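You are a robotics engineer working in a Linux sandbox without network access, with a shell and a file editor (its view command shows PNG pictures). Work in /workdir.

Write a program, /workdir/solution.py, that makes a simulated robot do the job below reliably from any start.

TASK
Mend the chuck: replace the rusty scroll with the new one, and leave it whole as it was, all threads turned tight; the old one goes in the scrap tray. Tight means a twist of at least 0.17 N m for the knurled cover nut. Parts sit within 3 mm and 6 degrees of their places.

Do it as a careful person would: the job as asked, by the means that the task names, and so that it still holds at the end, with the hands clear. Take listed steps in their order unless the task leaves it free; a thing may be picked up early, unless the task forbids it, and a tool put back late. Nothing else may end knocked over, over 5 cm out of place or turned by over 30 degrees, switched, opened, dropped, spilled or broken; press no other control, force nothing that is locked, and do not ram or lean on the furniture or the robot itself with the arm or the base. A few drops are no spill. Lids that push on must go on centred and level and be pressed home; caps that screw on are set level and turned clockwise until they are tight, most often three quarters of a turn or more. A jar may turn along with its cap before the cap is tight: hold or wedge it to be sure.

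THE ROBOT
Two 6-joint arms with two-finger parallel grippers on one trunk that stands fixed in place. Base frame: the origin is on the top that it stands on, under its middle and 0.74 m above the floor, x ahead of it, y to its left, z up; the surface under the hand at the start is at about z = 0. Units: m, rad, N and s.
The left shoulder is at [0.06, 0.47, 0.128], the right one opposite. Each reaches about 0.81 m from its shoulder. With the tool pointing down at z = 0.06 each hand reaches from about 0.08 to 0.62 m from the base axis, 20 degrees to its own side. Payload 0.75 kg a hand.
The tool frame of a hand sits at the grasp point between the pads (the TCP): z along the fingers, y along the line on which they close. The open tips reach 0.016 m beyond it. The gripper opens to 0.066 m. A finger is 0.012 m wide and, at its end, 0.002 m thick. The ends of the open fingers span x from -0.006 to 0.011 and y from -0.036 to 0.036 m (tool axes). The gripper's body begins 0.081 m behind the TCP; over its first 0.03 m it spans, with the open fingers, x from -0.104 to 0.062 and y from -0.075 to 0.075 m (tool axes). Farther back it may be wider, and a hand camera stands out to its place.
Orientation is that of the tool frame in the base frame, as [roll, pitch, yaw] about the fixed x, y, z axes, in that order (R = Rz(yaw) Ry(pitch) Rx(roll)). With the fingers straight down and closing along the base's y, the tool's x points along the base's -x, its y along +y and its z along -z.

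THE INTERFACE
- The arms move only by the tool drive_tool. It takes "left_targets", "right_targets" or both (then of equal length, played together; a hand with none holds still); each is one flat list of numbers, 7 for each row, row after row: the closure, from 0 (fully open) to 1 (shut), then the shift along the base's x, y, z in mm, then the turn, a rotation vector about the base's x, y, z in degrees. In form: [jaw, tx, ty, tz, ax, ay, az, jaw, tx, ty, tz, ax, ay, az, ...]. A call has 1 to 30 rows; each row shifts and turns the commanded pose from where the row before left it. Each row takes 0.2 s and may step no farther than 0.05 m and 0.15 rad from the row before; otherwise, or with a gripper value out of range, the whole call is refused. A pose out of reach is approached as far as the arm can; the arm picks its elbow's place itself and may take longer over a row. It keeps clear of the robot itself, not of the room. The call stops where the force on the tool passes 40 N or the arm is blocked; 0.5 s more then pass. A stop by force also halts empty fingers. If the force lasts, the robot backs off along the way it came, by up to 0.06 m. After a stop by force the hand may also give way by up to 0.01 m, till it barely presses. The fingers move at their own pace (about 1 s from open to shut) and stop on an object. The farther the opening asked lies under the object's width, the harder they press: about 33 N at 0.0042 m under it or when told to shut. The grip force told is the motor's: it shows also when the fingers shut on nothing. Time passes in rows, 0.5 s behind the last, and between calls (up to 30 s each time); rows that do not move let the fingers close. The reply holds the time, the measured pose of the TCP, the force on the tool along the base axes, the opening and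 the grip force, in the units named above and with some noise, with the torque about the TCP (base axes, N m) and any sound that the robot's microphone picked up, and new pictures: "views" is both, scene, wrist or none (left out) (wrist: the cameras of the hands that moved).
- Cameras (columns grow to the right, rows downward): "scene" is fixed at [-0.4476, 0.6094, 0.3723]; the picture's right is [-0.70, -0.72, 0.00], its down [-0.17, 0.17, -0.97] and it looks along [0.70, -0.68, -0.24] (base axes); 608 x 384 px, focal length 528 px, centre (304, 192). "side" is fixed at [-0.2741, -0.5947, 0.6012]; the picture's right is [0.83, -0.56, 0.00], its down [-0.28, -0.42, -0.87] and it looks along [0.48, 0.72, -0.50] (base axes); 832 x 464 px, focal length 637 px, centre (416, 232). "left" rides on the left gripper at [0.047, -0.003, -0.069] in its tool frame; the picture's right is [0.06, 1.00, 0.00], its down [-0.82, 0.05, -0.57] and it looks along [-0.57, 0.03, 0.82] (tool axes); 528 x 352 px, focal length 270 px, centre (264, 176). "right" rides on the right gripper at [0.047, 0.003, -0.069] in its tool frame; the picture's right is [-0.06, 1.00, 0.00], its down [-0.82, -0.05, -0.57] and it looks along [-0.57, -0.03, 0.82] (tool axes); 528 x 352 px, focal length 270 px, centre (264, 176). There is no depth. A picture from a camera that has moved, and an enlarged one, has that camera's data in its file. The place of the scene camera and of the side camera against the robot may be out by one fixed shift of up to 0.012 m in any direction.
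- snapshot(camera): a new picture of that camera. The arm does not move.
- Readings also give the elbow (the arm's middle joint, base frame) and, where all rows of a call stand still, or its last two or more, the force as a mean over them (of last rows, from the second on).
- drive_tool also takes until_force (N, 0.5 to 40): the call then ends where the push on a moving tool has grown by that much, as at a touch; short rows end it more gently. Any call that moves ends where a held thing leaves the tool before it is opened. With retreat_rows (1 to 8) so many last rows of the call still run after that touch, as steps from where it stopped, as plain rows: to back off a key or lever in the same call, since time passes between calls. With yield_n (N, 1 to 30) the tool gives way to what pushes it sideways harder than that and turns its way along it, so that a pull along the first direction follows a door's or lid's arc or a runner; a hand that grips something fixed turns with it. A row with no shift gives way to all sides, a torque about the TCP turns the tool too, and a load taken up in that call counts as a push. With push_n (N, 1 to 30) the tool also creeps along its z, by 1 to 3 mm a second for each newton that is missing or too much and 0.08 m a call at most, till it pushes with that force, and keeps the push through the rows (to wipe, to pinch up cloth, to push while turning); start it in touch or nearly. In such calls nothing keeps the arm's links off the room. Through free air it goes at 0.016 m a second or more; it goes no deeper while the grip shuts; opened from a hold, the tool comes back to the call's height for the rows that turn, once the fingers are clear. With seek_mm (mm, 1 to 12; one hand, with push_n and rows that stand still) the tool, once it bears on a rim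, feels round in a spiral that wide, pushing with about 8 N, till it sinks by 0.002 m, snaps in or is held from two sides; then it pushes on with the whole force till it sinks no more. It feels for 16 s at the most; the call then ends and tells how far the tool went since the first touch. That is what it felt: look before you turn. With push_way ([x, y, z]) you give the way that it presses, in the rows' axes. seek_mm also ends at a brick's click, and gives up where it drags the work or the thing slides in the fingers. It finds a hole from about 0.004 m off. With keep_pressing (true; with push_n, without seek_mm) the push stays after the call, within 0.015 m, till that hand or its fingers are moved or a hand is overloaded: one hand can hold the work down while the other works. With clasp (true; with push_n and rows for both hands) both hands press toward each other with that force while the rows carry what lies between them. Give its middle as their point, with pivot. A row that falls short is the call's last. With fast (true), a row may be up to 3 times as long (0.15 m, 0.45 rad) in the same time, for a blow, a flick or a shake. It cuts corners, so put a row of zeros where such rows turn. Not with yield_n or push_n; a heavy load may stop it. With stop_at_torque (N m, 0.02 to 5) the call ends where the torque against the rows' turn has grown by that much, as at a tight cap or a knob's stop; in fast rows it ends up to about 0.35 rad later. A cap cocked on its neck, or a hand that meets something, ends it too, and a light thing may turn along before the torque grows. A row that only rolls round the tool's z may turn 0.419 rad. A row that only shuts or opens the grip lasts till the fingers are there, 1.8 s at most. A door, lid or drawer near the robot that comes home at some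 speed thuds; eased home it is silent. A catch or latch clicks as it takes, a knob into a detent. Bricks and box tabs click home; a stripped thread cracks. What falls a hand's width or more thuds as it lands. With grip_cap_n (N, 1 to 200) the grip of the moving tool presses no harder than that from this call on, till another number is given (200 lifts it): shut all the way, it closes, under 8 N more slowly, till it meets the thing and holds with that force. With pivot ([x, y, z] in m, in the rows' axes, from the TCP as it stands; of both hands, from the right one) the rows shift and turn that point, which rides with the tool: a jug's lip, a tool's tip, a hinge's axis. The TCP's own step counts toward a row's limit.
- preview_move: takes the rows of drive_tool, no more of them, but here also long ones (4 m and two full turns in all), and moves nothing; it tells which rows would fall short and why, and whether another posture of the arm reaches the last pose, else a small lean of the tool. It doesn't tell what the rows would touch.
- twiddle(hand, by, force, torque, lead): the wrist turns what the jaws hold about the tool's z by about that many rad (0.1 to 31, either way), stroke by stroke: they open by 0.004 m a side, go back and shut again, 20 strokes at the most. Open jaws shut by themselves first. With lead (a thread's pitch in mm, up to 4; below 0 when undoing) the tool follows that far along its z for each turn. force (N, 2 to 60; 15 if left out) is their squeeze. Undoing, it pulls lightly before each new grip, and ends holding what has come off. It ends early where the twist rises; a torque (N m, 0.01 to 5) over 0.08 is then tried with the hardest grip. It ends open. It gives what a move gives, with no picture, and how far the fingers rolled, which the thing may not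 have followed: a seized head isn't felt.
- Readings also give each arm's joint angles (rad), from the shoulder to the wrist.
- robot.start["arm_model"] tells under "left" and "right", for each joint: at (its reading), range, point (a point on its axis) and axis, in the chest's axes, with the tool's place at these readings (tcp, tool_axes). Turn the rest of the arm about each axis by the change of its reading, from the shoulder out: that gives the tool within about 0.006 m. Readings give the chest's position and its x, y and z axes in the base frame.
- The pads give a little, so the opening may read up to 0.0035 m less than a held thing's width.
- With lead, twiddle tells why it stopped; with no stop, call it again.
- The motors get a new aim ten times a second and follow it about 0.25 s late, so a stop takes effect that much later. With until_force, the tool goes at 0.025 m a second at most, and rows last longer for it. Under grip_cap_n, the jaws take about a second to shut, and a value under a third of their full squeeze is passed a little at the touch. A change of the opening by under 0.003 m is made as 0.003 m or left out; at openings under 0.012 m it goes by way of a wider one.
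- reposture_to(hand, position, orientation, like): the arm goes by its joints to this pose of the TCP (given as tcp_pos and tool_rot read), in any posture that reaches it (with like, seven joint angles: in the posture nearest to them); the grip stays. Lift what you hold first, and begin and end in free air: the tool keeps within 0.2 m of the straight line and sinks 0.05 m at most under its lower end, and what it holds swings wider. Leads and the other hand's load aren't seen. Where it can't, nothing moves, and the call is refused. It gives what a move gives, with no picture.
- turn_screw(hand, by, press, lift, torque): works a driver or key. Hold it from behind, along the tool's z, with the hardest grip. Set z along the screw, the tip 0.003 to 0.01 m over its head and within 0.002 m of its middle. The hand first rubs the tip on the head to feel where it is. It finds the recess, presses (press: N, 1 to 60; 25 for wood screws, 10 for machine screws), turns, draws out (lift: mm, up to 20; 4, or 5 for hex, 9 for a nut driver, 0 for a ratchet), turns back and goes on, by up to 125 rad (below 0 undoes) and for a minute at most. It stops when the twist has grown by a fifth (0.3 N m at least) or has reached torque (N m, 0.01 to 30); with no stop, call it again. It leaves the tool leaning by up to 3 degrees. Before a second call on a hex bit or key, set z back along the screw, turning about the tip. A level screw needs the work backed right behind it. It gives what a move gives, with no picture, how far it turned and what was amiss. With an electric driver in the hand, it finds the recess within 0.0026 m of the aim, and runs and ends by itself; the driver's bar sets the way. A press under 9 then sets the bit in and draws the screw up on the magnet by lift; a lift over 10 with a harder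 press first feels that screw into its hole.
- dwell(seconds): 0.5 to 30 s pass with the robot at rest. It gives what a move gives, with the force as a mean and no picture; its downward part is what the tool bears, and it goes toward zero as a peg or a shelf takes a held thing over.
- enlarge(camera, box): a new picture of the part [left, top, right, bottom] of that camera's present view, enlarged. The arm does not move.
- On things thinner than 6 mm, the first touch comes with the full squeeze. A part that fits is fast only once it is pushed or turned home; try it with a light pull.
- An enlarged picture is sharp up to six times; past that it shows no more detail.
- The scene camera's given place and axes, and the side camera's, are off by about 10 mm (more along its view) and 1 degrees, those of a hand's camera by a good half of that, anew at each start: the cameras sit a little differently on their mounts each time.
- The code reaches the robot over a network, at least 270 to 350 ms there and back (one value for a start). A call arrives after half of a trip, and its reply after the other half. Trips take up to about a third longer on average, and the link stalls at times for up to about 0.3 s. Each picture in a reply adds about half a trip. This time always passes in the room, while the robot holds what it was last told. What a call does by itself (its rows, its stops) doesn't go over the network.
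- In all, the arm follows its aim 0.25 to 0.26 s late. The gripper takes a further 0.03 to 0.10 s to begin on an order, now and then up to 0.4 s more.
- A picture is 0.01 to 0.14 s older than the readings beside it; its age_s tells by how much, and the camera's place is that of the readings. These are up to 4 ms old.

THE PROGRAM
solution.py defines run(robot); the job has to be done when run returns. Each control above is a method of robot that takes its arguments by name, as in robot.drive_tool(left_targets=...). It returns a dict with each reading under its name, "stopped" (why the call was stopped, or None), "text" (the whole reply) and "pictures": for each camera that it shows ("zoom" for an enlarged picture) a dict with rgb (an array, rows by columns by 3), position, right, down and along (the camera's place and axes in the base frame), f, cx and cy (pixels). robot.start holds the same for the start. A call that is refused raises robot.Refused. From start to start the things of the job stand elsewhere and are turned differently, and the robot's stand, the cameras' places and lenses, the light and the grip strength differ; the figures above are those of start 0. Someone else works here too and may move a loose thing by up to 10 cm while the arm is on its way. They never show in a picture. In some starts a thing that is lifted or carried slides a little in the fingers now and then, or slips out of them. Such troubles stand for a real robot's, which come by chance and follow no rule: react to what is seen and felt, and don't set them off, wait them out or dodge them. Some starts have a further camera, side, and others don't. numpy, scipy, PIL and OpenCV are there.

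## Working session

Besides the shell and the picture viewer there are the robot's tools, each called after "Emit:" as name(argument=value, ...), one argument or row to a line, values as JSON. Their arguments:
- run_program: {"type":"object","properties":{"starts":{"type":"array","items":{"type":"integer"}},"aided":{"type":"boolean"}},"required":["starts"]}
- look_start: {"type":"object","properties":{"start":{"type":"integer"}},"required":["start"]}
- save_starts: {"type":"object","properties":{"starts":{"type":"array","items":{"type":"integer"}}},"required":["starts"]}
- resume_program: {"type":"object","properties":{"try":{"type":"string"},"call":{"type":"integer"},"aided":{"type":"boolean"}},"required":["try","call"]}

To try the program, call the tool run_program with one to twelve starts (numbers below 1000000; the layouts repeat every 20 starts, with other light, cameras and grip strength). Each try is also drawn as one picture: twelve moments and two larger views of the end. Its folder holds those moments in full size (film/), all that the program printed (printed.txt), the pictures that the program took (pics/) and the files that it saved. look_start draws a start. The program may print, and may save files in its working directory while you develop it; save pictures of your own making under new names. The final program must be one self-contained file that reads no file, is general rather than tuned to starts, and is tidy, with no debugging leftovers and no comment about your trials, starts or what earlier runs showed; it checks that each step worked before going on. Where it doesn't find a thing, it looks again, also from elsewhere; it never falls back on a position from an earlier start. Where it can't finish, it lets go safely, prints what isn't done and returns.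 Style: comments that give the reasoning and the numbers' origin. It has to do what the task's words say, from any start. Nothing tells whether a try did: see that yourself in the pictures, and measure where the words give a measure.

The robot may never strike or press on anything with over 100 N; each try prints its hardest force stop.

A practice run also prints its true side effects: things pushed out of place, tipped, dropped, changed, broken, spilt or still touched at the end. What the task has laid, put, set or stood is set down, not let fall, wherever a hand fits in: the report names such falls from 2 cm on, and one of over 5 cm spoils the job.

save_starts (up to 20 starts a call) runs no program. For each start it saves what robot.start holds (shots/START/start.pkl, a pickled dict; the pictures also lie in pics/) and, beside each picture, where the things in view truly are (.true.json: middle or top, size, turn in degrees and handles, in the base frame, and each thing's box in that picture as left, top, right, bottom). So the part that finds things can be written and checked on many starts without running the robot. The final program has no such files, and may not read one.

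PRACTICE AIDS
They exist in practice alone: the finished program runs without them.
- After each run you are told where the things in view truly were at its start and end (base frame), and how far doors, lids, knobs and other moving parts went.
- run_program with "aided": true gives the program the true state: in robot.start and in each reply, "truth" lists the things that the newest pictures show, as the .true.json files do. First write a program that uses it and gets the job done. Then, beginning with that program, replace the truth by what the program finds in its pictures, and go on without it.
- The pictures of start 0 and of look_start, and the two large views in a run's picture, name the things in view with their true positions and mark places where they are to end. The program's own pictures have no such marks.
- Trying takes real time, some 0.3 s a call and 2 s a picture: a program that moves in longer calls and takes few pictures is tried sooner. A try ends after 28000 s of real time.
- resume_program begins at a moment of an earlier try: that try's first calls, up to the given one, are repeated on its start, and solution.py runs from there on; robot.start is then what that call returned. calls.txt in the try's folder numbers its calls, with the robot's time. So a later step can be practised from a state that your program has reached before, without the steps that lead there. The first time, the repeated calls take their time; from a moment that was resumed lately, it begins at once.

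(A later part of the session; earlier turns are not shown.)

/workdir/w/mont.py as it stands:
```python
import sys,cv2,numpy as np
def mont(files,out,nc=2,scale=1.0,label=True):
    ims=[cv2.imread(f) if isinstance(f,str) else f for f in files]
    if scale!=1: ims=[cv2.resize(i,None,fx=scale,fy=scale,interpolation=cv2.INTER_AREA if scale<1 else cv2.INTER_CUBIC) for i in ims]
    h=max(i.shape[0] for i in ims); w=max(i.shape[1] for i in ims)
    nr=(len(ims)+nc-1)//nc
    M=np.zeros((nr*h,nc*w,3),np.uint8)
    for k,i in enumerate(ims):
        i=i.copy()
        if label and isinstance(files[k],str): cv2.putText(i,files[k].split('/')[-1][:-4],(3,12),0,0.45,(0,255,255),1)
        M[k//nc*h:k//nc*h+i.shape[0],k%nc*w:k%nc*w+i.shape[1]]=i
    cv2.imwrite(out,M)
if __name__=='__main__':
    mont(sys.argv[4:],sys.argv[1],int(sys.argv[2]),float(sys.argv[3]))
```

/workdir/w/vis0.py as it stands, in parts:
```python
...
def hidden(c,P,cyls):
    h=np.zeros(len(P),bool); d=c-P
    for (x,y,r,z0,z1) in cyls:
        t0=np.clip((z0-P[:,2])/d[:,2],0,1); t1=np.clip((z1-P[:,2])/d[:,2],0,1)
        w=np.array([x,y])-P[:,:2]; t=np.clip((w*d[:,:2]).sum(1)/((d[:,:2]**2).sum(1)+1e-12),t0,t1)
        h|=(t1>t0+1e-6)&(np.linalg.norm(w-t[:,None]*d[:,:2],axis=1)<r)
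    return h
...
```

```bash
cd /workdir; cat w/vis1.py; cat w/cal5.py; cat w/cal7.py
```

```text
from scipy.optimize import least_squares
def rigid(R=None,p=(0,0,0)):
    T=np.eye(4); T[:3,3]=p
    if R is not None: T[:3,:3]=R
    return T
def apply(T,P): return np.asarray(P)@T[:3,:3].T+T[:3,3]
inv=np.linalg.inv
ANY,GREEN,BLUE,DARK,GREY=range(5)
class Shot:
    def __init__(s,pic,T=None):
        s.rgb=np.ascontiguousarray(pic['rgb']); s.img=cv2.GaussianBlur(s.rgb.astype(np.float32),(0,0),0.7)
        s.f=pic['f']; s.pp=np.array([pic['cx'],pic['cy']])-0.5
        s.T=T if T is not None else rigid(Rot.from_matrix(np.array([pic['right'],pic['down'],pic['along']]).T).as_matrix(),pic['position'])
        s.h,s.w=s.rgb.shape[:2]; s.mask=np.zeros((s.h,s.w),np.uint8)
        l=np.log(s.img+10); r,g,b=l[...,0],l[...,1],l[...,2]
        s.cue=np.dstack([np.clip(np.minimum(g-r,g-b+0.12),-0.03,0.18)*400,np.clip(b-np.maximum(r,g),-0.05,0.2)*300,-np.clip(l.mean(2),3.6,4.7)*80,np.clip(b-r,-0.6,-0.1)*150]).astype(np.float32)
    def proj(s,P):
        X=(np.asarray(P)-s.T[:3,3])@s.T[:3,:3]
        return s.f*X[...,:2]/np.maximum(X[...,2:],1e-4)+s.pp
    def ray(s,uv):
        uv=np.asarray(uv,float); return np.concatenate([(uv-s.pp)/s.f,np.ones(uv.shape[:-1]+(1,))],-1)@s.T[:3,:3].T
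    def onz(s,uv,z):
        d=s.ray(uv); c=s.T[:3,3]; return c+d*((z-c[2])/np.minimum(d[...,2:],-1e-3))
    def sample(s,img,uv):
        return cv2.remap(img,uv[...,0].astype(np.float32),uv[...,1].astype(np.float32),cv2.INTER_LINEAR,borderMode=cv2.BORDER_REPLICATE)
    def sees(s,uv):
        iu=np.clip(uv.round(),0,[s.w-1,s.h-1]).astype(int)
        return (uv[:,0]>2)&(uv[:,0]<s.w-3)&(uv[:,1]>2)&(uv[:,1]<s.h-3)&(s.mask[iu[:,1],iu[:,0]]==0)
    def edges(s,uv,n,cue,L):
        """n points out of the thing that the cue names."""
        t=np.c_[-n[:,1],n[:,0]]; k=np.arange(-L-1,L+1.01,0.5); g=uv[:,None]+k[None,:,None]*n[:,None]
        pr=sum(s.sample(s.img,g+a*t[:,None]) for a in (-1,0,1))/3
        d=np.linalg.norm(pr[:,2:]-pr[:,:-2],axis=2); r=np.arange(len(uv))
        w=np.sqrt(d)
        if cue.any():
            pc=sum(s.sample(s.cue,g+a*t[:,None]) for a in (-1,1))[r,:,np.maximum(cue-1,0)]/2
            dc=np.maximum(pc[:,:-2]-pc[:,2:],0); dc=cv2.dilate(dc,np.ones((1,3)))
            w=np.where(cue[:,None]>0,np.sqrt(np.sqrt(d)*dc)*(dc>2),w)
        kk=k[1:-1]; pk=(d[:,1:-1]>=d[:,2:])&(d[:,1:-1]>d[:,:-2])&(d[:,1:-1]>3)
        sc=w[:,1:-1]*pk*np.exp(-0.5*(kk[1:-1]/(0.8*L))**2)
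        i=sc.argmax(1)+1; a,b,c=d[r,i-1],d[r,i],d[r,i+1]
        return kk[i]+0.25*(a-c)/np.minimum(a-2*b+c,-1e-6),sc.max(1)>0,b
def pack(P,T,cue):
    return np.c_[P,T,np.full(len(P),cue)]
def ring(c,r,n,cue=ANY,eye=None,low=None,hole=False):
    """Anticlockwise seen from above; with low, the silhouette of a cylinder that reaches down to there."""
    a=(np.arange(n)+.5)*2*np.pi/n; u=np.c_[np.cos(a),np.sin(a),0*a]; P=np.array(c)+r*u
    if low is not None: P[((eye-P)*u).sum(1)>0,2]=low
    return pack(P,np.c_[-u[:,1],u[:,0],0*a]*(-1 if hole else 1),cue)
def line(a,b,n,cue=ANY):
    a=np.array(a,float);b=np.array(b,float); t=(np.arange(n)+.5)[:,None]/n
    return pack(a+(b-a)*t,np.tile((b-a)/np.linalg.norm(b-a),(n,1)),cue)
def unhidden(E,eye,cyls):
    P=E[:,:3]; h=np.zeros(len(P),bool); d=eye-P; dz=np.where(abs(d[:,2])<1e-6,1e-6,d[:,2])
    for (x,y,r,z0,z1) in cyls:
        t=np.sort(np.clip((np.array([z0,z1])-P[:,2:])/dz[:,None],0,1),1); t0,t1=t.T
        w=np.array([x,y])-P[:,:2]; t=np.clip((w*d[:,:2]).sum(1)/((d[:,:2]**2).sum(1)+1e-12),t0,t1)
        h|=(t1>t0+1e-6)&(np.linalg.norm(w-t[:,None]*d[:,:2],axis=1)<r)
    return E[~h]
def measure(v,E,T,L):
    P=apply(T,E[:,:3]); uv=v.proj(P); keep=v.sees(uv)&((P-v.T[:3,3])@v.T[:3,2]>0.01); P,uv,E=P[keep],uv[keep],E[keep]
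    if len(P)==0: return P,np.zeros((0,2)),np.zeros(0),np.zeros(0,bool),E
    t=v.proj(P+1e-4*E[:,3:6]@T[:3,:3].T)-uv; t/=np.linalg.norm(t,axis=1,keepdims=True)+1e-12; n=np.c_[-t[:,1],t[:,0]]
    off,ok,b=v.edges(uv,n,E[:,6].astype(int),L)
    return P,n,off,ok,E
class Fit: pass
def fit(v,shape,T0,sigma,Ls,T=None):
    """sigma: prior on shift (world) and turn about the shape's origin (world axes)."""
    T=(T0 if T is None else T).copy(); W=np.diag(1/np.array(sigma,float)**2) if np.ndim(sigma)==1 else sigma; Rc=v.T[:3,:3]; out=Fit(); H=np.zeros((6,6))
    for L in Ls:
        P,n,off,ok,E=measure(v,shape(apply(inv(T),v.T[:3,3])),T,L)
        if ok.sum()<6: break
        X=(P[ok]-v.T[:3,3])@Rc; m=n[ok]
        g=(v.f/X[:,2:]*np.c_[m,-(m*X[:,:2]).sum(1)/X[:,2]])@Rc.T
        J=np.c_[g,np.cross(P[ok]-T[:3,3],g)]; x0=np.r_[T[:3,3]-T0[:3,3],logR(T[:3,:3]@T0[:3,:3].T)]; x=np.zeros(6)
        for c in np.geomspace(L*0.7,max(0.35,L/8),6):
            w=1/(1+((off[ok]-J@x)/c)**2)**2/max(0.7,L/3)**2; H=J.T@(J*w[:,None])
            x=np.linalg.solve(H+W,J.T@(w*off[ok])-W@x0)
        T=rigid(Rv(x[3:])@T[:3,:3],T[:3,3]+x[:3])
    P,n,off,ok,E=measure(v,shape(apply(inv(T),v.T[:3,3])),T,2.5)
    out.T=T; out.H=H; out.n=len(P); out.hits=int((ok&(abs(off)<0.8)).sum()); out.score=out.hits/max(out.n,1); out.rms=np.median(abs(off[ok])) if ok.any() else 9
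    return out
def draw(v,shape,T,col=(0,255,0),im=None,k=1):
    if im is None: im=cv2.resize(v.rgb[...,::-1],None,fx=k,fy=k,interpolation=cv2.INTER_CUBIC)
    P,n,off,ok,E=measure(v,shape(apply(inv(T),v.T[:3,3])),T,2.5)
    for u,g in zip(v.proj(P),ok&(abs(off)<0.8)):
        cv2.circle(im,tuple(((u+.5)*k-.5).round().astype(int).tolist()),0 if k<2 else 1,col if g else (0,0,255),-1)
    return im
G=dict(rc=0.06235,zc=0.092,rho=0.02083,rhi=0.0149,zh=0.1118,rn=0.0555,zn=0.1079,rnh=0.00325,pl=0.0752,pw=0.0853,zp=0.0071,z0=0.0017,zcl=0.0891)
def studs(): return [G['rn']*np.array([np.cos(a),np.sin(a),0]) for a in np.radians([60,180,300])]
def plate(eye):
    q=[np.array([G['pl']*x,G['pw']*y,0]) for x,y in((1,1),(-1,1),(-1,-1),(1,-1))]; M=[]
    for a,b in zip(q,q[1:]+q[:1]):
        z=[0,0,G['z0'] if (eye-a)@(a+b)>0 else G['zp']]; M.append(line(a+z,b+z,24,BLUE))
    return np.vstack(M)
def closed(eye):
    M=[ring([0,0,G['zc']],G['rc'],110,GREEN,eye,G['zcl']),ring([0,0,G['zh']],G['rho'],30),ring([0,0,G['zh']],G['rhi'],40),plate(eye)]
    M+=[ring(n+[0,0,G['zn']],G['rnh'],14,DARK) for n in studs()]
    return unhidden(np.vstack(M),eye,[(n[0],n[1],0.013,0.092,0.1075) for n in studs()]+[(0,0,0.0205,0.092,0.1115),(0,0,0.064,0.02,0.087),(0,0,0.0615,0.087,0.0915)])
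import sys,time; sys.path.insert(0,'w')
from mont import mont
for f in ('lib0','kin','vis1'): exec(open(f'w/{f}.py').read())
def fmask(v):
    cv2.fillPoly(v.mask,[np.array([[205,105],[215,168],[150,352],[0,352],[0,170]]),np.array([[335,100],[330,158],[405,352],[528,352],[528,150]])],1)
    v.mask&=cv2.dilate((v.img.max(2)<50).astype(np.uint8),np.ones((7,7)))
def prop(K,q,th,Xm):
    dq=th[:6].copy(); p,R,J=K.fk(q)
    dq[[1,2,4]]+=th[15:18]*np.array([J[2,1],J[2,2],J[2,4]])/0.4
    p,R,_=K.fk(q+dq); Rb=Rv(np.r_[th[18:20],0]); p=Rb@p; R=Rb@R
    return rigid(R@Rv(th[9:12])@Xm[1],p+R@(Xm[0]+th[6:9])+th[12:15])
def fitmodel(K,obs,Xm,sig,C):
    def f(x):
        th=x*sig; r=[x]
        for q,T in obs:
            A=prop(K,q,th,Xm); w=logR(T[:3,:3]@A[:3,:3].T); lever=C+[0,0,.1]-T[:3,3]
            r+=[(T[:3,3]-A[:3,3]+np.cross(w,lever))/0.0003,w/0.003]
        return np.concatenate(r)
    s=least_squares(f,np.zeros(len(sig))); return s.x*sig,s.fun[len(sig):].reshape(-1,6)*([.3]*3+[.172]*3)
SIG=np.r_[[0.05]*6,[0.005]*3,[0.01]*3,[0.01]*3,[0.03]*3,[1e-6]*2]
if __name__=='__main__':
  rng=np.random.default_rng(0)
  for s,cy in ((0,0),(28,-.05),(37,-.1)):
    D,st=pickle.load(open(f'runs/010_start{s}/data.pkl','rb')); C=np.array([.17,cy,0]); K=Kin(st,'right'); TC=rigid(p=C)
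    v=Shot(D[0]['pic']); p,R=D[0]['pose']; Xm=(R.T@(v.T[:3,3]-p),R.T@v.T[:3,:3]); obs=[]; th=np.zeros(len(SIG)); out=[]
    for d in D[:25]:
        v=Shot(d['pic'],prop(K,d['q'],th,Xm)); fmask(v); t0=time.time()
        F=[fit(v,closed,TC,[.02]*3+[.08]*3,(20,14,10,7,5,3,2,2),rigid(Rv(rng.normal(0,.04,3)*(i>0)),C+rng.normal(0,.006,3)*(i>0))) for i in range(6)]
        f=max(F,key=lambda f:f.score); v.T=TC@inv(f.T)@v.T; d['v']=v
        print('%.2f'%f.score,end=' ')
        obs.append((d['q'],v.T)); out.append((d['tag'],d['q'],v.T))
        if len(obs) in(1,2,4,8,12,25): th,res=fitmodel(K,obs,Xm,SIG,C)
    pickle.dump((out,Xm),open(f'w/obs{s}.pkl','wb'))
    print('\n',s,'dq',np.degrees(th[:6]).round(2),'mount',(th[6:9]*1000).round(1),np.degrees(th[9:12]).round(2),'base',(th[12:15]*1000).round(1),'k',np.degrees(th[15:18]).round(2)); print(res.std(0))
    if s==0:
        for o,r in zip(out,res): print(o[0],r.round(2))
exec(open('w/cal5.py').read().split("\nif __name__=='__main__'")[0])
FG=dict(xa=.005,xb=-.005,y0=0.,xc=-.016,yc=0.,t=.0015,xd=.012,yd=.016)
def fingers(w):
    def shape(eye):
        M=[]; g=FG; z=.016
        for s in (1,-1):
            pts=[(g['xc'],g['y0']+g['yc'],z-.03),(g['xb'],g['y0'],z),(g['xa'],g['y0'],z),(g['xa'],g['y0']+g['t'],z),(g['xd'],g['y0']+g['yd'],z-.03)]
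            pts=[np.array([x,s*(w/2+y),z]) for x,y,z in pts]
            for i,n in ((0,30),(1,14),(3,30)):
                a,b=pts[i],pts[i+1]; a,b=a+(b-a)*.05,b+(a-b)*.05
                M.append(line(*((a,b) if s<0 else (b,a)),n,DARK))
        return np.vstack(M)
    return shape
if __name__=='__main__':
  S=[]
  for s,cy in ((0,0),(28,-.05),(37,-.1)):
    D,st=pickle.load(open(f'runs/010_start{s}/data.pkl','rb')); C=np.array([.17,cy,0]); K=Kin(st,'right')
    out,Xm=pickle.load(open(f'w/obs{s}.pkl','rb')); SIG[15:]=1e-6; th,res=fitmodel(K,[o[1:] for o in out],Xm,SIG,C)
    X=rigid(Rv(th[9:12])@Xm[1],Xm[0]+th[6:9]); print(X[:3,3],res.std(0))
    S.append((X,[d for d in D[25:] if d['tag'][1]=='z']))
  keys=list(FG); dX=np.zeros((3,6))
  for L in (20,14,10,6,4,3,2,2):
    O=[]
    for i,(X,ds) in enumerate(S):
        for d in ds:
            v=Shot(d['pic'],rigid(Rv(dX[i,3:])@X[:3,:3],X[:3,3]+dX[i,:3])); E=fingers(d['w'])(None)
            P,n,off,ok,E2=measure(v,np.c_[E,np.arange(len(E))],np.eye(4),L)
            O.append((i,v,d['w'],E2[ok,7].astype(int),n[ok],v.proj(P[ok])+off[ok,None]*n[ok]))
    def f(x):
        FG.update(dict(zip(keys,x))); dX[:]=x[len(keys):].reshape(3,6); r=[]
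        for i,v,w,idx,n,e in O:
            X=S[i][0]; v.T=rigid(Rv(dX[i,3:])@X[:3,:3],X[:3,3]+dX[i,:3]); r.append(((v.proj(fingers(w)(None)[idx,:3])-e)*n).sum(1))
        r=np.concatenate(r); c=max(.3,L/4); r=np.sign(r)*c*np.sqrt(np.log1p((r/c)**2))
        return np.r_[r,(dX/[.0002,.0002,.005,.002,.002,.002]).ravel()]
    s=least_squares(f,np.r_[[FG[k] for k in keys],dX.ravel()],x_scale=1e-3); f(s.x)
  print({k:round(float(x)*1000,2) for k,x in FG.items()},np.median(abs(s.fun)),len(s.fun)); print(dX*1000)
  mont([draw(v,fingers(w),np.eye(4)) for i,v,w,*_ in O[::2]],'w/a.png',3)
```

View /workdir/start0/pics/000_side.png

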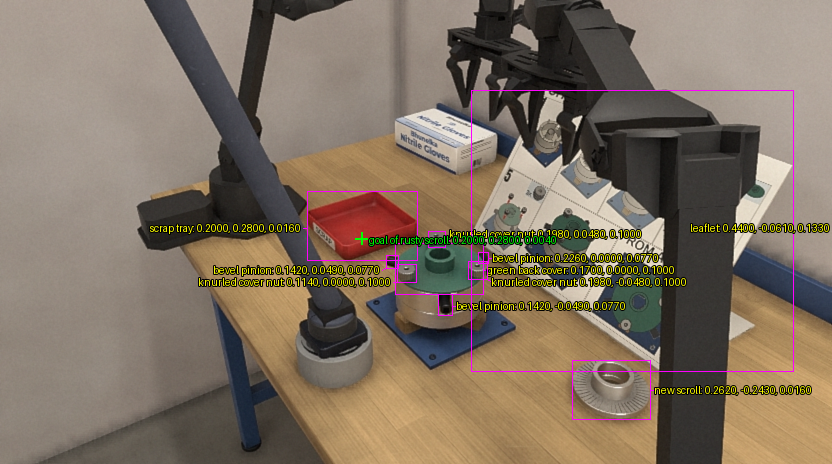

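View /workdir/start0/pics/000_scene.png

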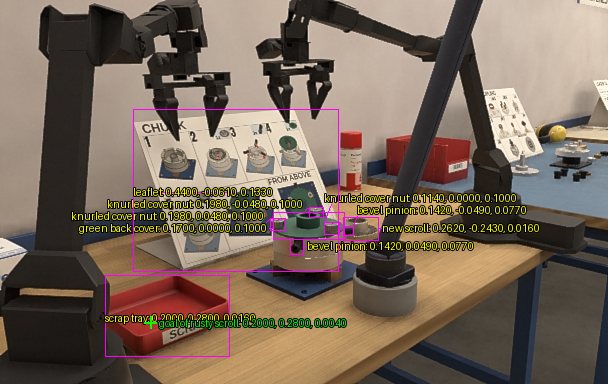

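```bash
cd /workdir; cat w/e7.py; cat shots/0/pics/000_side.true.json 2>/dev/null | head -150; ls shots/0/pics; ls runs/010_start0/pics | head -50
```

```text
def run(robot):
    b=Bot(robot)
    A=Arm(b,'right'); Lf=Arm(b,'left'); D=[]
    def pic(tag,a=A,box=None):
        r=b.call('snapshot',camera=a.h) if box is None else b.call('enlarge',camera=a.h,box=box)
        D.append(dict(tag=tag,pic=list(r['pictures'].values())[0],q=a.q,pose=a.pose(),w=b.last[a.h+'_gripper_width'],h=a.h))
    c=np.array([t for t in robot.start['truth'] if t['name']=='green back cover'][0]['centre'])*[1,1,0]
    Lf.go(np.array([0.22,0.35,0.28]),DOWN,gain=0)
    A.go(c+[0,0,.27],DOWN,gain=0)
    def at(dx,dy,z,yaw,tilt=(0,0,0),back=0.03):
        u=np.array([np.cos(np.radians(yaw)),np.sin(np.radians(yaw)),0])
        A.go(c-back*u+[dx,dy,z],Rv(np.radians(tilt))@down(yaw),gain=0); pic(f'{dx}_{dy}_{z}_{yaw}')
    for yaw in (0,-50,40,80,120,160,200,235): at(0,0,.21,yaw)
    at(0,0,.21,160); at(0,0,.28,90); at(0,0,.16,90,back=0.015)
    at(0,-0.05,.2,90);at(0,-0.12,.2,90);at(0,-0.2,.25,90,(-20,0,0));at(0,-0.1,.33,90);at(0,-0.08,.15,90)
    at(-0.08,-0.08,.2,45);at(0.08,-0.08,.22,135);at(-0.1,-0.2,.25,60,(-15,0,0));at(0.1,-0.2,.28,115,(-15,0,0))
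    at(0,-0.04,.2,90,(15,0,0));at(0,0.04,.2,90,(-15,0,0));at(0.04,0,.2,90,(0,15,0));at(-0.04,0,.2,90,(0,-15,0))
    at(0,0,.21,60)
    A.go(c+[-0.05,-0.17,.17],down(0),gain=0)
    A.go(c+[-0.08,-0.12,.10],down(-60),gain=0)
    for j in (0,0.3,0.6,0.8):
        A.jaw=j; A.rows([np.zeros(6)]*2); pic(f'f{j}')
        pic(f'fz{j}',box=[132,88,396,264])
    pickle.dump((D,robot.start),open('data.pkl','wb'))
{"time_s": 0.0, "things": [{"name": "new scroll", "centre": [0.262, -0.243, 0.016], "size": [0.095, 0.095, 0.031], "yaw": 164.0, "tilt": 0, "foot_top_z": [0.0, 0.031], "box": [572, 360, 650, 419]}, {"name": "green back cover", "centre": [0.17, 0.0, 0.1], "size": [0.125, 0.125, 0.024], "yaw": -90.0, "tilt": 0, "foot_top_z": [0.088, 0.112], "box": [395, 243, 483, 294]}, {"name": "bevel pinion", "centre": [0.226, 0.0, 0.077], "size": [0.02, 0.02, 0.052], "yaw": 89.0, "tilt": 90, "foot_top_z": [0.067, 0.087], "box": [478, 252, 488, 263]}, {"name": "bevel pinion", "centre": [0.142, 0.049, 0.077], "size": [0.02, 0.02, 0.052], "yaw": -150.0, "tilt": 90, "foot_top_z": [0.067, 0.087], "box": [386, 255, 398, 268]}, {"name": "bevel pinion", "centre": [0.142, -0.049, 0.077], "size": [0.02, 0.02, 0.052], "yaw": 151.0, "tilt": 90, "foot_top_z": [0.067, 0.087], "box": [438, 294, 452, 315]}, {"name": "knurled cover nut", "centre": [0.198, -0.048, 0.1], "size": [0.024, 0.024, 0.016], "yaw": -90.0, "tilt": 0, "foot_top_z": [0.092, 0.108], "box": [468, 261, 487, 279]}, {"name": "knurled cover nut", "centre": [0.198, 0.048, 0.1], "size": [0.024, 0.024, 0.016], "yaw": -90.0, "tilt": 0, "foot_top_z": [0.092, 0.108], "box": [428, 231, 445, 247]}, {"name": "knurled cover nut", "centre": [0.114, 0.0, 0.1], "size": [0.024, 0.024, 0.016], "yaw": -90.0, "tilt": 0, "foot_top_z": [0.092, 0.108], "box":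 [397, 264, 416, 282]}, {"name": "scrap", "top": [0.2, 0.28, 0.004], "size": [0.144, 0.144], "yaw": -90.0}, {"name": "leaflet", "centre": [0.44, -0.061, 0.133], "size": [0.42, 0.193, 0.265], "yaw": -91.0, "tilt": 0, "foot_top_z": [0.0, 0.265], "box": [471, 90, 793, 371]}, {"name": "scrap tray", "centre": [0.2, 0.28, 0.016], "size": [0.15, 0.15, 0.032], "yaw": -90.0, "tilt": 0, "foot_top_z": [0.0, 0.032], "box": [307, 191, 417, 260]}]}000_left.json
000_left.png
000_left.true.json
000_right.json
000_right.png
000_right.true.json
000_scene.json
000_scene.png
000_scene.true.json
000_side.json
000_side.png
000_side.true.json
000_left.json
000_left.png
000_right.json
000_right.png
000_scene.json
000_scene.png
000_side.json
000_side.png
005_right.json
005_right.png
008_right.json
008_right.png
010_right.json
010_right.png
013_right.json
013_right.png
016_right.json
016_right.png
018_right.json
018_right.png
021_right.json
021_right.png
023_right.json
023_right.png
026_right.json
026_right.png
028_right.json
028_right.png
031_right.json
031_right.png
033_right.json
033_right.png
036_right.json
036_right.png
038_right.json
038_right.png
041_right.json
041_right.png
043_right.json
043_right.png
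046_right.json
046_right.png
048_right.json
048_right.png
051_right.json
051_right.png
054_right.json
054_right.png
056_right.json
056_right.png
```

```bash
mkdir -p /workdir/src && cd /workdir && cat > src/a_geom.py <<'EOF'
import math

import cv2
import numpy as np
from scipy.optimize import least_squares
from scipy.spatial.transform import Rotation

inv = np.linalg.inv
norm = np.linalg.norm
UP = np.array([0.0, 0.0, 1.0])


def turn(vector):
    return Rotation.from_rotvec(vector).as_matrix()


def turn_vector(R):
    return Rotation.from_matrix(R).as_rotvec()


def rigid(R=None, p=(0, 0, 0)):
    T = np.eye(4)
    T[:3, 3] = p
    if R is not None:
        T[:3, :3] = R
    return T


def apply(T, points):
    return np.asarray(points) @ T[:3, :3].T + T[:3, 3]


def shifted(T, by):
    return rigid(T[:3, :3], T[:3, 3] + by)


def gap(A, B):
    """Shift and turn (world axes) that take pose A to pose B."""
    return np.r_[B[:3, 3] - A[:3, 3], turn_vector(B[:3, :3] @ A[:3, :3].T)]


def nudged(T, by):
    return rigid(turn(by[3:]) @ T[:3, :3], T[:3, 3] + by[:3])


def level(angle):
    """The horizontal unit vector at this angle."""
    return np.array([math.cos(angle), math.sin(angle), 0.0])


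def upright(p, yaw=0.0):
    return rigid(turn(UP * yaw), p)


def heading(T):
    return math.atan2(T[1, 0], T[0, 0])


def wrap(angle, period=2 * math.pi):
    return (angle + period / 2) % period - period / 2


def downward(p, yaw, lean=0.0):
    """Tool pose with the fingers down and the camera looking toward yaw; lean tips the fingers that way."""
    return rigid(turn(UP * yaw) @ turn([0, -lean, 0]) @ np.diag([-1.0, 1.0, -1.0]), p)
EOF
cat > src/b_vision.py <<'EOF'


ANY, GREEN, BLUE, DARK, GREY, RED = range(6)


class Shot:
    """A picture together with the pose T of its camera."""

    def __init__(self, picture, T):
        self.rgb = np.ascontiguousarray(picture['rgb'])
        self.img = cv2.GaussianBlur(self.rgb.astype(np.float32), (0, 0), 0.7)
        self.f = picture['f']
        self.centre = np.array([picture['cx'], picture['cy']]) - 0.5
        self.T = T
        self.h, self.w = self.rgb.shape[:2]
        self.hidden = np.zeros((self.h, self.w), np.uint8)
        logs = np.log(self.img + 10)
        r, g, b = logs[..., 0], logs[..., 1], logs[..., 2]
        self.cues = np.dstack([np.clip(np.minimum(g - r, g - b + 0.12), -0.03, 0.18) * 400,
                               np.clip(b - np.maximum(r, g), -0.05, 0.2) * 300,
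                               -np.clip(logs.mean(2), 3.6, 4.7) * 80,
                               np.clip(b - r, -0.6, -0.1) * 150]).astype(np.float32)

    @property
    def eye(self):
        return self.T[:3, 3]

    def project(self, points):
        X = (np.asarray(points) - self.eye) @ self.T[:3, :3]
        return self.f * X[..., :2] / np.maximum(X[..., 2:], 1e-4) + self.centre

    def ray(self, uv):
        uv = np.asarray(uv, float)
        return np.concatenate([(uv - self.centre) / self.f, np.ones(uv.shape[:-1] + (1,))], -1) @ self.T[:3, :3].T

    def at_height(self, uv, z):
        d = self.ray(uv)
        return self.eye + d * ((z - self.eye[2]) / np.minimum(d[..., 2:], -1e-3))

    @staticmethod
    def sample(image, uv):
        return cv2.remap(image, uv[..., 0].astype(np.float32), uv[..., 1].astype(np.float32),
                         cv2.INTER_LINEAR, borderMode=cv2.BORDER_REPLICATE)

    def sees(self, uv):
        i = np.clip(uv.round(), 0, [self.w - 1, self.h - 1]).astype(int)
        inside = (uv[..., 0] > 2) & (uv[..., 0] < self.w - 3) & (uv[..., 1] > 2) & (uv[..., 1] < self.h - 3)
        return inside & (self.hidden[i[..., 1], i[..., 0]] == 0)

    def edges(self, uv, normal, cue, reach):
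        """Offsets along the outward normals of the best edges within reach (pixels), and which exist."""
        along = np.c_[-normal[:, 1], normal[:, 0]][:, None]
        steps = np.arange(-reach - 1, reach + 1.01, 0.5)
        grid = uv[:, None] + steps[None, :, None] * normal[:, None]
        colour = sum(self.sample(self.img, grid + a * along) for a in (-1, 0, 1)) / 3
        change = norm(colour[:, 2:] - colour[:, :-2], axis=2)
        rows = np.arange(len(uv))
        weight = np.sqrt(change)
        if cue.any():
            like = sum(self.sample(self.cues, grid + a * along) for a in (-1, 1))[rows, :, np.maximum(cue - 1, 0)] / 2
            fall = cv2.dilate(np.maximum(like[:, :-2] - like[:, 2:], 0), np.ones((1, 3)))
            weight = np.where(cue[:, None] > 0, np.sqrt(weight * fall) * (fall > 2), weight)
        steps = steps[1:-1]
        peak = (change[:, 1:-1] >= change[:, 2:]) & (change[:, 1:-1] > change[:, :-2]) & (change[:, 1:-1] > 3)
        score = weight[:, 1:-1] * peak * np.exp(-0.5 * (steps[1:-1] / (0.8 * reach)) ** 2)
        i = score.argmax(1) + 1
        a, b, c = change[rows, i - 1], change[rows, i], change[rows, i + 1]
        return steps[i] + 0.25 * (a - c) / np.minimum(a - 2 * b + c, -1e-6), score.max(1) > 0


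def pack(points, tangents, cue):
    return np.c_[points, tangents, np.full(len(points), cue)]


def ring(centre, radius, n, cue=ANY, eye=None, low=None, hole=False):
    """A level circle; with low, the outline of a cylinder that reaches down to that height."""
    a = (np.arange(n) + 0.5) * 2 * np.pi / n
    out = np.c_[np.cos(a), np.sin(a), 0 * a]
    points = np.array(centre) + radius * out
    if low is not None:
        points[((eye - points) * out).sum(1) > 0, 2] = low
    return pack(points, np.cross(UP, out) * (-1 if hole else 1), cue)


def line(a, b, n, cue=ANY):
    a, b = np.array(a, float), np.array(b, float)
    return pack(a + (b - a) * (np.arange(n) + 0.5)[:, None] / n, np.tile((b - a) / norm(b - a), (n, 1)), cue)


def unhidden(outline, eye, cylinders):
    """The points that no upright cylinder (x, y, radius, bottom, top) hides from the eye."""
    P = outline[:, :3]
    d = eye - P
    rise = np.where(abs(d[:, 2]) < 1e-6, 1e-6, d[:, 2])
    hid = np.zeros(len(P), bool)
    for x, y, radius, z0, z1 in cylinders:
        t0, t1 = np.sort(np.clip((np.array([z0, z1]) - P[:, 2:]) / rise[:, None], 0, 1), 1).T
        w = np.array([x, y]) - P[:, :2]
        t = np.clip((w * d[:, :2]).sum(1) / ((d[:, :2] ** 2).sum(1) + 1e-12), t0, t1)
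        hid |= (t1 > t0 + 1e-6) & (norm(w - t[:, None] * d[:, :2], axis=1) < radius)
    return outline[~hid]


def measure(shot, shape, T, reach):
    """The shape's visible points at pose T, their normals in the picture, and the edges found there."""
    outline = shape(apply(inv(T), shot.eye))
    P = apply(T, outline[:, :3])
    uv = shot.project(P)
    keep = shot.sees(uv) & ((P - shot.eye) @ shot.T[:3, 2] > 0.01)
    P, uv, outline = P[keep], uv[keep], outline[keep]
    if len(P) == 0:
        return P, np.zeros((0, 2)), np.zeros(0), np.zeros(0, bool)
    t = shot.project(P + 1e-4 * outline[:, 3:6] @ T[:3, :3].T) - uv
    normal = np.c_[-t[:, 1], t[:, 0]] / (norm(t, axis=1, keepdims=True) + 1e-12)
    return (P, normal, *shot.edges(uv, normal, outline[:, 6].astype(int), reach))


class Fit:
    """Pose of a shape whose outline lies on the edges of one or more shots.

    prior is the expected pose and spread its standard deviations (shift, then turn; world axes).
    info is the inverse covariance that the edges give, score the share of the outline that is confirmed.
    """

    def __init__(self, shots, shape, prior, spread, reaches, start=None):
        T = prior if start is None else start
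        pull = np.diag(1 / np.array(spread, float) ** 2)
        self.info = np.zeros((6, 6))
        for reach in reaches:
            J, off = self.linearise(shots, shape, T, reach)
            if len(off) < 6:
                break
            x, x0 = np.zeros(6), gap(prior, T)
            for scale in np.geomspace(reach * 0.7, max(0.35, reach / 8), 6):
                w = 1 / (1 + ((off - J @ x) / scale) ** 2) ** 2 / max(0.7, reach / 3) ** 2
                self.info = J.T @ (J * w[:, None])
                x = np.linalg.solve(self.info + pull, J.T @ (w * off) - pull @ x0)
            T = nudged(T, x)
        found = [measure(shot, shape, T, 2.5) for shot in shots]
        self.T = T
        self.points = sum(len(m[0]) for m in found)
        self.hits = sum(int((ok & (abs(off) < 0.8)).sum()) for _, _, off, ok in found)
        self.score = self.hits / max(self.points, 1)

    @staticmethod
    def linearise(shots, shape, T, reach):
        slopes, offsets = [], []
        for shot in shots:
            P, normal, off, ok = measure(shot, shape, T, reach)
            P, normal, R = P[ok], normal[ok], shot.T[:3, :3]
            X = (P - shot.eye) @ R
            g = (shot.f / X[:, 2:] * np.c_[normal, -(normal * X[:, :2]).sum(1) / X[:, 2]]) @ R.T
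            slopes.append(np.c_[g, np.cross(P - T[:3, 3], g)])
            offsets.append(off[ok])
        return np.vstack(slopes), np.concatenate(offsets)


COARSE = (20, 14, 10, 7, 5, 3, 2, 2)
MEDIUM = (10, 7, 5, 3, 2, 2)
FINE = (5, 3, 2, 2)


def best_fit(shots, shape, prior, spread, reaches, tries=6, enough=0.9):
    """The best of several fits that start from scattered poses."""
    scatter = np.random.default_rng(0)
    best = None
    for i in range(tries):
        start = nudged(prior, scatter.normal(0, 0.4, 6) * spread * (i > 0))
        fit = Fit(shots, shape, prior, spread, reaches, start)
        if best is None or fit.score * math.sqrt(fit.points) > best.score * math.sqrt(best.points):
            best = fit
        if best.score > enough:
            break
    return best
EOF
cat > src/c_shapes.py <<'EOF'


STUD_ANGLES = np.radians([60, 180, 300])
SLOT_ANGLES = np.radians([0, 120, 240])
STUDS = [0.0555 * level(a) for a in STUD_ANGLES]


def plate_outline(eye):
    corners = [np.array([0.0752 * x, 0.0853 * y, 0]) for x, y in ((1, 1), (-1, 1), (-1, -1), (1, -1))]
    sides = []
    for a, b in zip(corners, corners[1:] + corners[:1]):
        z = UP * (0.0017 if (eye - a) @ (a + b) > 0 else 0.0071)
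        sides.append(line(a + z, b + z, 24, BLUE))
    return np.vstack(sides)


def closed_chuck(nuts=(0, 1, 2)):
    def shape(eye):
        parts = [ring(UP * 0.092, 0.06235, 110, GREEN, eye, 0.0891), ring(UP * 0.1118, 0.02083, 30),
                 ring(UP * 0.1118, 0.0149, 40), plate_outline(eye)]
        parts += [ring(STUDS[i] + UP * 0.1079, 0.00325, 14, DARK) for i in nuts]
        solids = [(*STUDS[i][:2], 0.013, 0.092, 0.1075) for i in nuts]
        solids += [(0, 0, 0.0205, 0.092, 0.1115), (0, 0, 0.064, 0.02, 0.087), (0, 0, 0.0615, 0.087, 0.0915)]
        return unhidden(np.vstack(parts), eye, solids)
    return shape


FINGER = np.array([[-0.01217, 0.00292, -0.014], [-0.00127, -0.00012, 0.016], [0.00856, -0.00012, 0.016],
                   [0.00856, 0.00197, 0.016], [0.01453, 0.01515, -0.014]])


def finger_outline(width):
    parts = []
    for side in (1, -1):
        corners = (FINGER + [0, width / 2, 0]) * [1, side, 1]
        for i, n in ((0, 30), (1, 14), (3, 30)):
            a, b = corners[i], corners[i + 1]
            a, b = a + (b - a) * 0.05, b + (a - b) * 0.05
            parts.append(line(a, b, n, DARK) if side < 0 else line(b, a, n, DARK))
    outline = np.vstack(parts)
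    return lambda eye: outline
EOF
cat > src/d_arm.py <<'EOF'


class Chain:
    """Kinematics of one arm, from robot.start["arm_model"]."""

    JOINTS = [0, 1, 3, 4, 5, 6]     # the third entry of the seven is a dummy that never moves

    def __init__(self, start, side):
        model = start['arm_model'][side]
        chest = UP * round(start['chest position'][2], 3)
        axes = np.array(model['axis'])[self.JOINTS]
        self.axes = axes / norm(axes, axis=1)[:, None]
        self.points = np.array(model['point'])[self.JOINTS] + chest
        self.q0 = np.array(model['at'])[self.JOINTS]
        self.limits = np.array(model['range'])[self.JOINTS]
        self.T0 = rigid(Rotation.from_matrix(np.array(model['tool_axes']).T).as_matrix(), model['tcp'] + chest)

    def forward(self, q):
        """The tool's pose and the Jacobian."""
        R, t, axes, points = np.eye(3), np.zeros(3), [], []
        for axis, point, Q in zip(self.axes, self.points, turn(self.axes * (q - self.q0)[:, None])):
            axes.append(R @ axis)
            points.append(R @ point + t)
            t = t + R @ (point - Q @ point)
            R = R @ Q
        T = rigid(R, t) @ self.T0
        return T, np.vstack([np.cross(axes, T[:3, 3] - np.array(points)).T, np.array(axes).T])

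    def inverse(self, T, q):
        q = np.array(q, float)
        for _ in range(40):
            now, J = self.forward(q)
            step = np.linalg.solve(J.T @ J + 1e-6 * np.eye(6), J.T @ gap(now, T))
            size = abs(step).max()
            q += step * min(1.0, 0.4 / max(size, 1e-9))
            if size < 1e-6:
                break
        return q


class Hand:
    """One arm with its gripper and camera. Poses are true poses, not readings."""

    SPREAD = np.r_[[0.05] * 6, [0.006] * 3, [0.01] * 3, [0.012] * 3]

    def __init__(self, robot, side):
        self.robot, self.side = robot, side
        self.chain = Chain(robot.start, side)
        self.errors = np.zeros(15)      # joint offsets, camera shift and turn, shift of the arm's foot
        self.sightings, self.finger_sightings = [], []
        self.jaw = 0.0
        self.take(robot.start)
        picture = robot.start['pictures'][side]
        axes = Rotation.from_matrix(np.array([picture['right'], picture['down'], picture['along']]).T).as_matrix()
        self.nominal_mount = inv(self.chain.forward(self.q)[0]) @ rigid(axes, picture['position'])

    def take(self, reply):
        """Keep a reply's readings. Joint angles and pose are rounded apart, so fusing them gains a digit."""
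        def get(name):
            return reply[self.side + '_' + name]
        self.reply = reply
        q = np.array(get('joint angles'))[Chain.JOINTS]
        T, J = self.chain.forward(q)
        told = rigid(Rotation.from_euler('xyz', get('tool_rot')).as_matrix(), get('tcp_pos'))
        w = np.array([6, 6, 6, 1, 1, 1.0])
        self.q = q + np.linalg.lstsq(np.vstack([J * w[:, None], np.eye(6)]),
                                     np.r_[gap(T, told) * w, np.zeros(6)], rcond=None)[0]
        self.width, self.grip = get('gripper_width'), get('gripper_force')
        self.force = np.array(reply.get(self.side + '_mean force', get('ft_force')))
        self.torque = np.array(get('torque'))
        return reply

    def call(self, name, **arguments):
        return self.take(getattr(self.robot, name)(**arguments))

    # Calibration

    def tool_at(self, q, errors):
        return shifted(self.chain.forward(q + errors[:6])[0], errors[12:])

    def mount_at(self, errors):
        return nudged(self.nominal_mount, errors[6:12])

    @property
    def tool(self):
        return self.tool_at(self.q, self.errors)

    @property
    def mount(self):
        return self.mount_at(self.errors)

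    def calibrate(self):
        def misfit(x):
            errors = x * self.SPREAD
            mount = self.mount_at(errors)
            parts = [x]
            for q, seen, truly, weight in self.sightings:
                parts.append(weight @ gap(self.tool_at(q, errors) @ mount @ seen, truly))
            for seen, weight in self.finger_sightings:
                parts.append(weight @ gap(mount @ seen, np.eye(4)))
            return np.concatenate(parts)
        self.errors = least_squares(misfit, self.errors / self.SPREAD, method='lm').x * self.SPREAD

    @staticmethod
    def weight(fit, floor):
        cover = 2 * inv(fit.info + np.diag([1e2] * 3 + [1.0] * 3)) + floor
        return np.linalg.cholesky(inv(cover)).T

    def add_sighting(self, shot, fit, truly):
        J = self.chain.forward(shot.q)[1]
        J[:3] += np.cross(J[3:].T, truly[:3, 3] - self.tool_at(shot.q, self.errors)[:3, 3]).T
        floor = J @ J.T * 0.0006 ** 2 + np.diag([0.0001 ** 2] * 3 + [0.001 ** 2] * 3)
        self.sightings.append((shot.q, inv(shot.T) @ fit.T, truly, self.weight(fit, floor)))
        self.calibrate()
        shot.T = self.tool_at(shot.q, self.errors) @ self.mount

    def picture(self, box=None):
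        if box is None:
            return self.robot.snapshot(camera=self.side)['pictures'][self.side]
        return self.robot.enlarge(camera=self.side, box=box)['pictures']['zoom']

    def look(self, box=None):
        """A picture from the hand's camera with the fingers masked out."""
        shot = Shot(self.picture(box), self.tool @ self.mount)
        shot.q, shot.tool, shot.width = self.q, self.tool, self.width
        for side in (1, -1):
            y = self.width / 2
            corners = [[-0.003, y - 0.001, 0.017], [0.010, y - 0.001, 0.017], [0.010, y + 0.004, 0.017],
                       [0.016, y + 0.017, -0.014], [0.024, y + 0.036, -0.045], [-0.014, y + 0.002, -0.014],
                       [-0.026, y + 0.004, -0.05], [0.022, y + 0.004, -0.05]]
            uv = shot.project(apply(self.tool, np.array(corners) * [1, side, 1]))
            cv2.fillConvexPoly(shot.hidden, cv2.convexHull(np.clip(uv, -5000, 5000).astype(np.int32)), 1)
        return shot

    def sight_fingers(self):
        shot = Shot(self.picture([132, 88, 396, 264] if self.width < 0.05 else None), self.mount)
        loose = not self.finger_sightings
        spread = np.array([0.008 if loose else 0.002] * 3 + [0.01] * 3)
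        fit = best_fit([shot], finger_outline(self.width), np.eye(4), spread,
                       (40, 28) + COARSE if loose else COARSE, tries=12, enough=0.8)
        if fit.score > 0.6:
            floor = np.diag([0.0001 ** 2] * 3 + [0.003 ** 2] * 3)
            self.finger_sightings.append((inv(shot.T) @ fit.T, self.weight(fit, floor)))
            self.calibrate()
        return shot, fit

    # Motion

    def joints_for(self, T, near=None):
        """The joint readings at which the tool truly stands at T."""
        near = self.q if near is None else near
        return self.chain.inverse(shifted(T, -self.errors[12:]), near + self.errors[:6]) - self.errors[:6]

    def drive(self, steps, **options):
        """Play rows of shift (m) and turn (rad) with the present closure."""
        for i in range(0, len(steps), 30):
            rows = [float(x) for s in steps[i:i + 30] for x in (self.jaw, *(s[:3] * 1000), *np.degrees(s[3:]))]
            reply = self.call('drive_tool', **{self.side + '_targets': rows}, **options)
            if reply['stopped']:
                break
        return reply

    def rows_to(self, targets, step=0.03):
        """Rows along straight lines through the true poses."""
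        rows, q, T = [], self.q, self.tool
        read = self.chain.forward(q)[0]
        for target in targets:
            way = gap(T, target)
            n = max(1, math.ceil(max(norm(way[:3]) / step, norm(way[3:]) / 0.12)))
            for k in range(1, n + 1):
                q = self.joints_for(nudged(T, way * k / n), q)
                after = self.chain.forward(q)[0]
                rows.append(gap(read, after))
                read = after
            T = target
        return rows

    def move(self, *targets, step=0.03, rest=1, **options):
        return self.drive(self.rows_to(targets, step) + [np.zeros(6)] * rest, **options)

    def set_jaws(self, width, **options):
        self.jaw = float(np.clip(1 - width / 0.066, 0, 1))
        return self.drive([np.zeros(6)] * 2, **options)
EOF
cat > src/dbg.py <<'EOF'


import pickle
np.set_printoptions(precision=4,suppress=True,linewidth=200)
DATA=[]
def draw(v,shape,T,im=None,k=1,col=(0,255,0)):
    if im is None:
        im=cv2.resize(v.rgb[...,::-1],None,fx=k,fy=k,interpolation=cv2.INTER_CUBIC)
    P,n,off,ok=measure(v,shape,T,2.5)
    for u,g in zip(v.project(P),ok&(abs(off)<0.8)):
        cv2.circle(im,tuple(((u+.5)*k-.5).round().astype(int).tolist()),0 if k<2 else 1,col if g else (0,0,255),-1)
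    return im
def keep(tag,v,**kw):
    DATA.append(dict(tag=tag,pic=dict(rgb=v.rgb,f=v.f,cx=v.centre[0]+.5,cy=v.centre[1]+.5),T=v.T,hidden=np.packbits(v.hidden),**{k:getattr(v,k,None) for k in('q','tool','width')},**kw))
def load(d):
    v=Shot(d['pic'],d['T']); v.hidden=np.unpackbits(d['hidden'])[:v.h*v.w].reshape(v.h,v.w)
    v.q,v.tool,v.width=d['q'],d['tool'],d['width']; return v
def dump(name='data.pkl',**kw): pickle.dump((DATA,kw),open(name,'wb'))
def mm(x): return np.r_[np.array(x[:3])*1000,np.degrees(x[3:])].round(2)
def show(h,tag='',T=None):
    print(tag,'t%.1f'%h.reply['t'],'p',(h.tool[:3,3]*1000).round(1),'' if T is None else 'e%s'%mm(gap(h.tool,T)),'F',h.force,'T',h.torque,'w',h.width,h.grip,h.reply['stopped'] or '')
def true(reply,name): return [t for t in reply.get('truth',[]) if name in t['name']]
EOF
cat > src/x1.py <<'EOF'
rad=math.radians
def descend(h,T,heights=(0.03,0.022,0.015,0.010,0.006,0.003,0)):
    for z in heights:
        h.move(shifted(T,UP*z),step=0.02,rest=0)
def setup(robot):
    R=Hand(robot,'right'); L=Hand(robot,'left')
    c=np.array(true(robot.start,'cover')[0]['centre'])*[1,1,0]; C=upright(c)
    L.move(downward([0.22,0.35,0.28],0))
    R.move(downward(c+[0,0,.27],0))
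    for i,(dx,dy,z,yaw,lean) in enumerate(((0,0,.22,0,0),(0,-.03,.21,70,0),(0,0,.21,150,0),(0,-.1,.25,90,15),(0,0.02,.19,90,-12))):
        R.move(downward(c-0.03*level(rad(yaw))+[dx,dy,z],rad(yaw),rad(lean)),rest=2)
        v=R.look(); f=best_fit([v],closed_chuck(),C,np.array([.02]*3+[.08]*3),COARSE)
        print(i,'%.2f'%f.score,mm(gap(C,f.T)))
        R.add_sighting(v,f,C); cv2.imwrite(f'cal{i}.png',draw(v,closed_chuck(),f.T)*1)
    R.move(downward(c+[-0.02,-0.17,.2],0)); R.move(downward(c+[-0.02,-0.17,.13],rad(-40)))
    for w in (0.066,0.04,0.02):
        R.set_jaws(w); v,f=R.sight_fingers(); print('fing',w,'%.2f'%f.score,mm(gap(np.eye(4),f.T)))
    print(np.degrees(R.errors[:6]),mm(R.errors[6:12]),R.errors[12:]*1000)
    return R,L,C
def run(robot):
    R,L,C=setup(robot); c=C[:3,3]
    R.set_jaws(0.04)
    s=c+STUDS[2]; T=downward(s+UP*0.114,rad(77))
    R.move(shifted(R.tool,UP*.07),shifted(T,UP*0.05),rest=2)
    v=R.look(); f=Fit([v],closed_chuck(),C,[.003]*3+[.02]*3,MEDIUM); print('%.2f'%f.score,mm(gap(C,f.T))); R.add_sighting(v,f,C)
    im=draw(v,closed_chuck(),f.T,k=2); cv2.imwrite('h.png',im); cv2.imwrite('m.png',v.rgb[...,::-1]//(1+v.hidden[...,None]))
    descend(R,T); show(R,'down',T)
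    v=R.look(); f=Fit([v],closed_chuck(),C,[.003]*3+[.02]*3,MEDIUM); print('%.2f'%f.score,mm(gap(C,f.T)))
    cv2.imwrite('h2.png',draw(v,closed_chuck(),f.T,k=2))
    for i in range(3):
        r=R.call('twiddle',hand='right',by=-6.28,force=30,lead=-1.0); show(R,'tw',T); print(r['text'][:300].split('\n')[0], [(t['centre'],t['yaw']) for t in true(r,'nut')])
        if i==0: open('tw.txt','w').write(r['text']+str(r.keys()))
        r=robot.snapshot(camera='right'); print([(t['centre'],t['yaw']) for t in true(r,'nut')])
        if R.grip>5: break
EOF
cat > mk.sh <<'EOF'
#!/bin/bash
# usage: mk.sh extra...
cd /workdir; cat src/a_geom.py src/b_vision.py src/c_shapes.py src/d_arm.py src/dbg.py $(for f in "$@"; do echo src/$f.py; done) > solution.py; python3 -m py_compile solution.py
EOF
chmod +x mk.sh; ./mk.sh x1
```

```text
(no output)
```

Emit:
run_program(
  starts=[0],
  aided=true,
)

```text
start 0: the program ran to its end; ended at 123 s after 33 calls; force stops 0; side effects: none; picture: runs/011_start0/film.png
truly, at the start (base frame, m): new scroll middle [0.262, -0.243, 0.016], turned 164.0 degrees; green back cover middle [0.17, 0.0, 0.1], turned -90.0 degrees; bevel pinion middle [0.226, 0.0, 0.077], turned 89.0 degrees; bevel pinion middle [0.142, 0.049, 0.077], turned -150.0 degrees; bevel pinion middle [0.142, -0.049, 0.077], turned 151.0 degrees; knurled cover nut middle [0.198, -0.048, 0.1], turned -90.0 degrees; knurled cover nut middle [0.198, 0.048, 0.1], turned -90.0 degrees; knurled cover nut middle [0.114, 0.0, 0.1], turned -90.0 degrees; scrap top [0.2, 0.28, 0.004], turned -90.0 degrees; leaflet middle [0.44, -0.061, 0.133], turned -91.0 degrees; scrap tray middle [0.2, 0.28, 0.016], turned -90.0 degrees
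truly, at the end (base frame, m): new scroll middle [0.262, -0.243, 0.016], turned 164.0 degrees; green back cover middle [0.17, 0.0, 0.1], turned -90.0 degrees; bevel pinion middle [0.226, 0.0, 0.077], turned 89.0 degrees; bevel pinion middle [0.142, 0.049, 0.077], turned -150.0 degrees; bevel pinion middle [0.142, -0.049, 0.077], turned 151.0 degrees; knurled cover nut middle [0.198, -0.048, 0.1], turned 78.0 degrees; knurled cover nut middle [0.198, 0.048, 0.1], turned -90.0 degrees; knurled cover nut middle [0.114, 0.0, 0.1], turned -90.0 degrees; scrap top [0.2, 0.28, 0.004], turned -90.0 degrees; leaflet middle [0.44, -0.061, 0.133], turned -91.0 degrees; scrap tray middle [0.2, 0.28, 0.016], turned -90.0 degrees; box of nitrile gloves middle [0.53, 0.48, 0.033], turned -85.0 degrees
0 0.93 [-5.44 -4.75 -3.25  0.1   4.37  2.65]
1 0.99 [-12.77   6.97  -0.38   0.5    0.91  -0.11]
2 0.93 [ 0.37 -0.6  -0.25 -0.04  0.01 -0.08]
3 0.92 [ 0.25  0.77 -0.33 -0.25  0.17  0.13]
4 0.92 [-0.15 -0.2   0.06  0.03  0.11  0.01]
fing 0.066 1.00 [-0.15 -0.18 -1.56 -0.18 -0.01 -0.11]
fing 0.04 0.99 [-0.41 -0.09  0.84 -0.27 -0.05 -0.33]
fing 0.02 0.99 [ 0.32  0.02 -0.71 -0.02 -0.04 -0.12]
[ 1.2187  0.5765 -0.2074 -4.7183 -1.2563  3.0082] [ 9.55 -2.81 -4.21  0.44  0.4   0.24] [-7.2348  5.0524  0.836 ]
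0.95 [-0.45  0.24 -0.15  0.05  0.06  0.03]
down t51.1 p [198.1 -48.  114.3] e[-0.37 -0.06 -0.31 -0.01  0.    0.16] F [-1.8  0.2  2.8] T [-0.1   0.01 -0.06] w 0.0402 0.1 
0.89 [-0.43  0.19  0.31  0.01  0.12  0.09]
tw t122.5 p [194.7 -46.7 129. ] e[   3.08   -1.37  -15.02    0.56   -1.08 -162.59] F [1.09 3.01 1.84] T [-0.11  0.04  0.  ] w 0.0 25.8 the grip shut on nothing
t: 122.5 [([0.198, -0.048, 0.1], 78.0), ([0.198, 0.048, 0.1], -90.0), ([0.114, 0.0, 0.1], -90.0)]
[([0.198, -0.048, 0.1], 78.0), ([0.198, 0.048, 0.1], -90.0), ([0.114, 0.0, 0.1], -90.0)]
```

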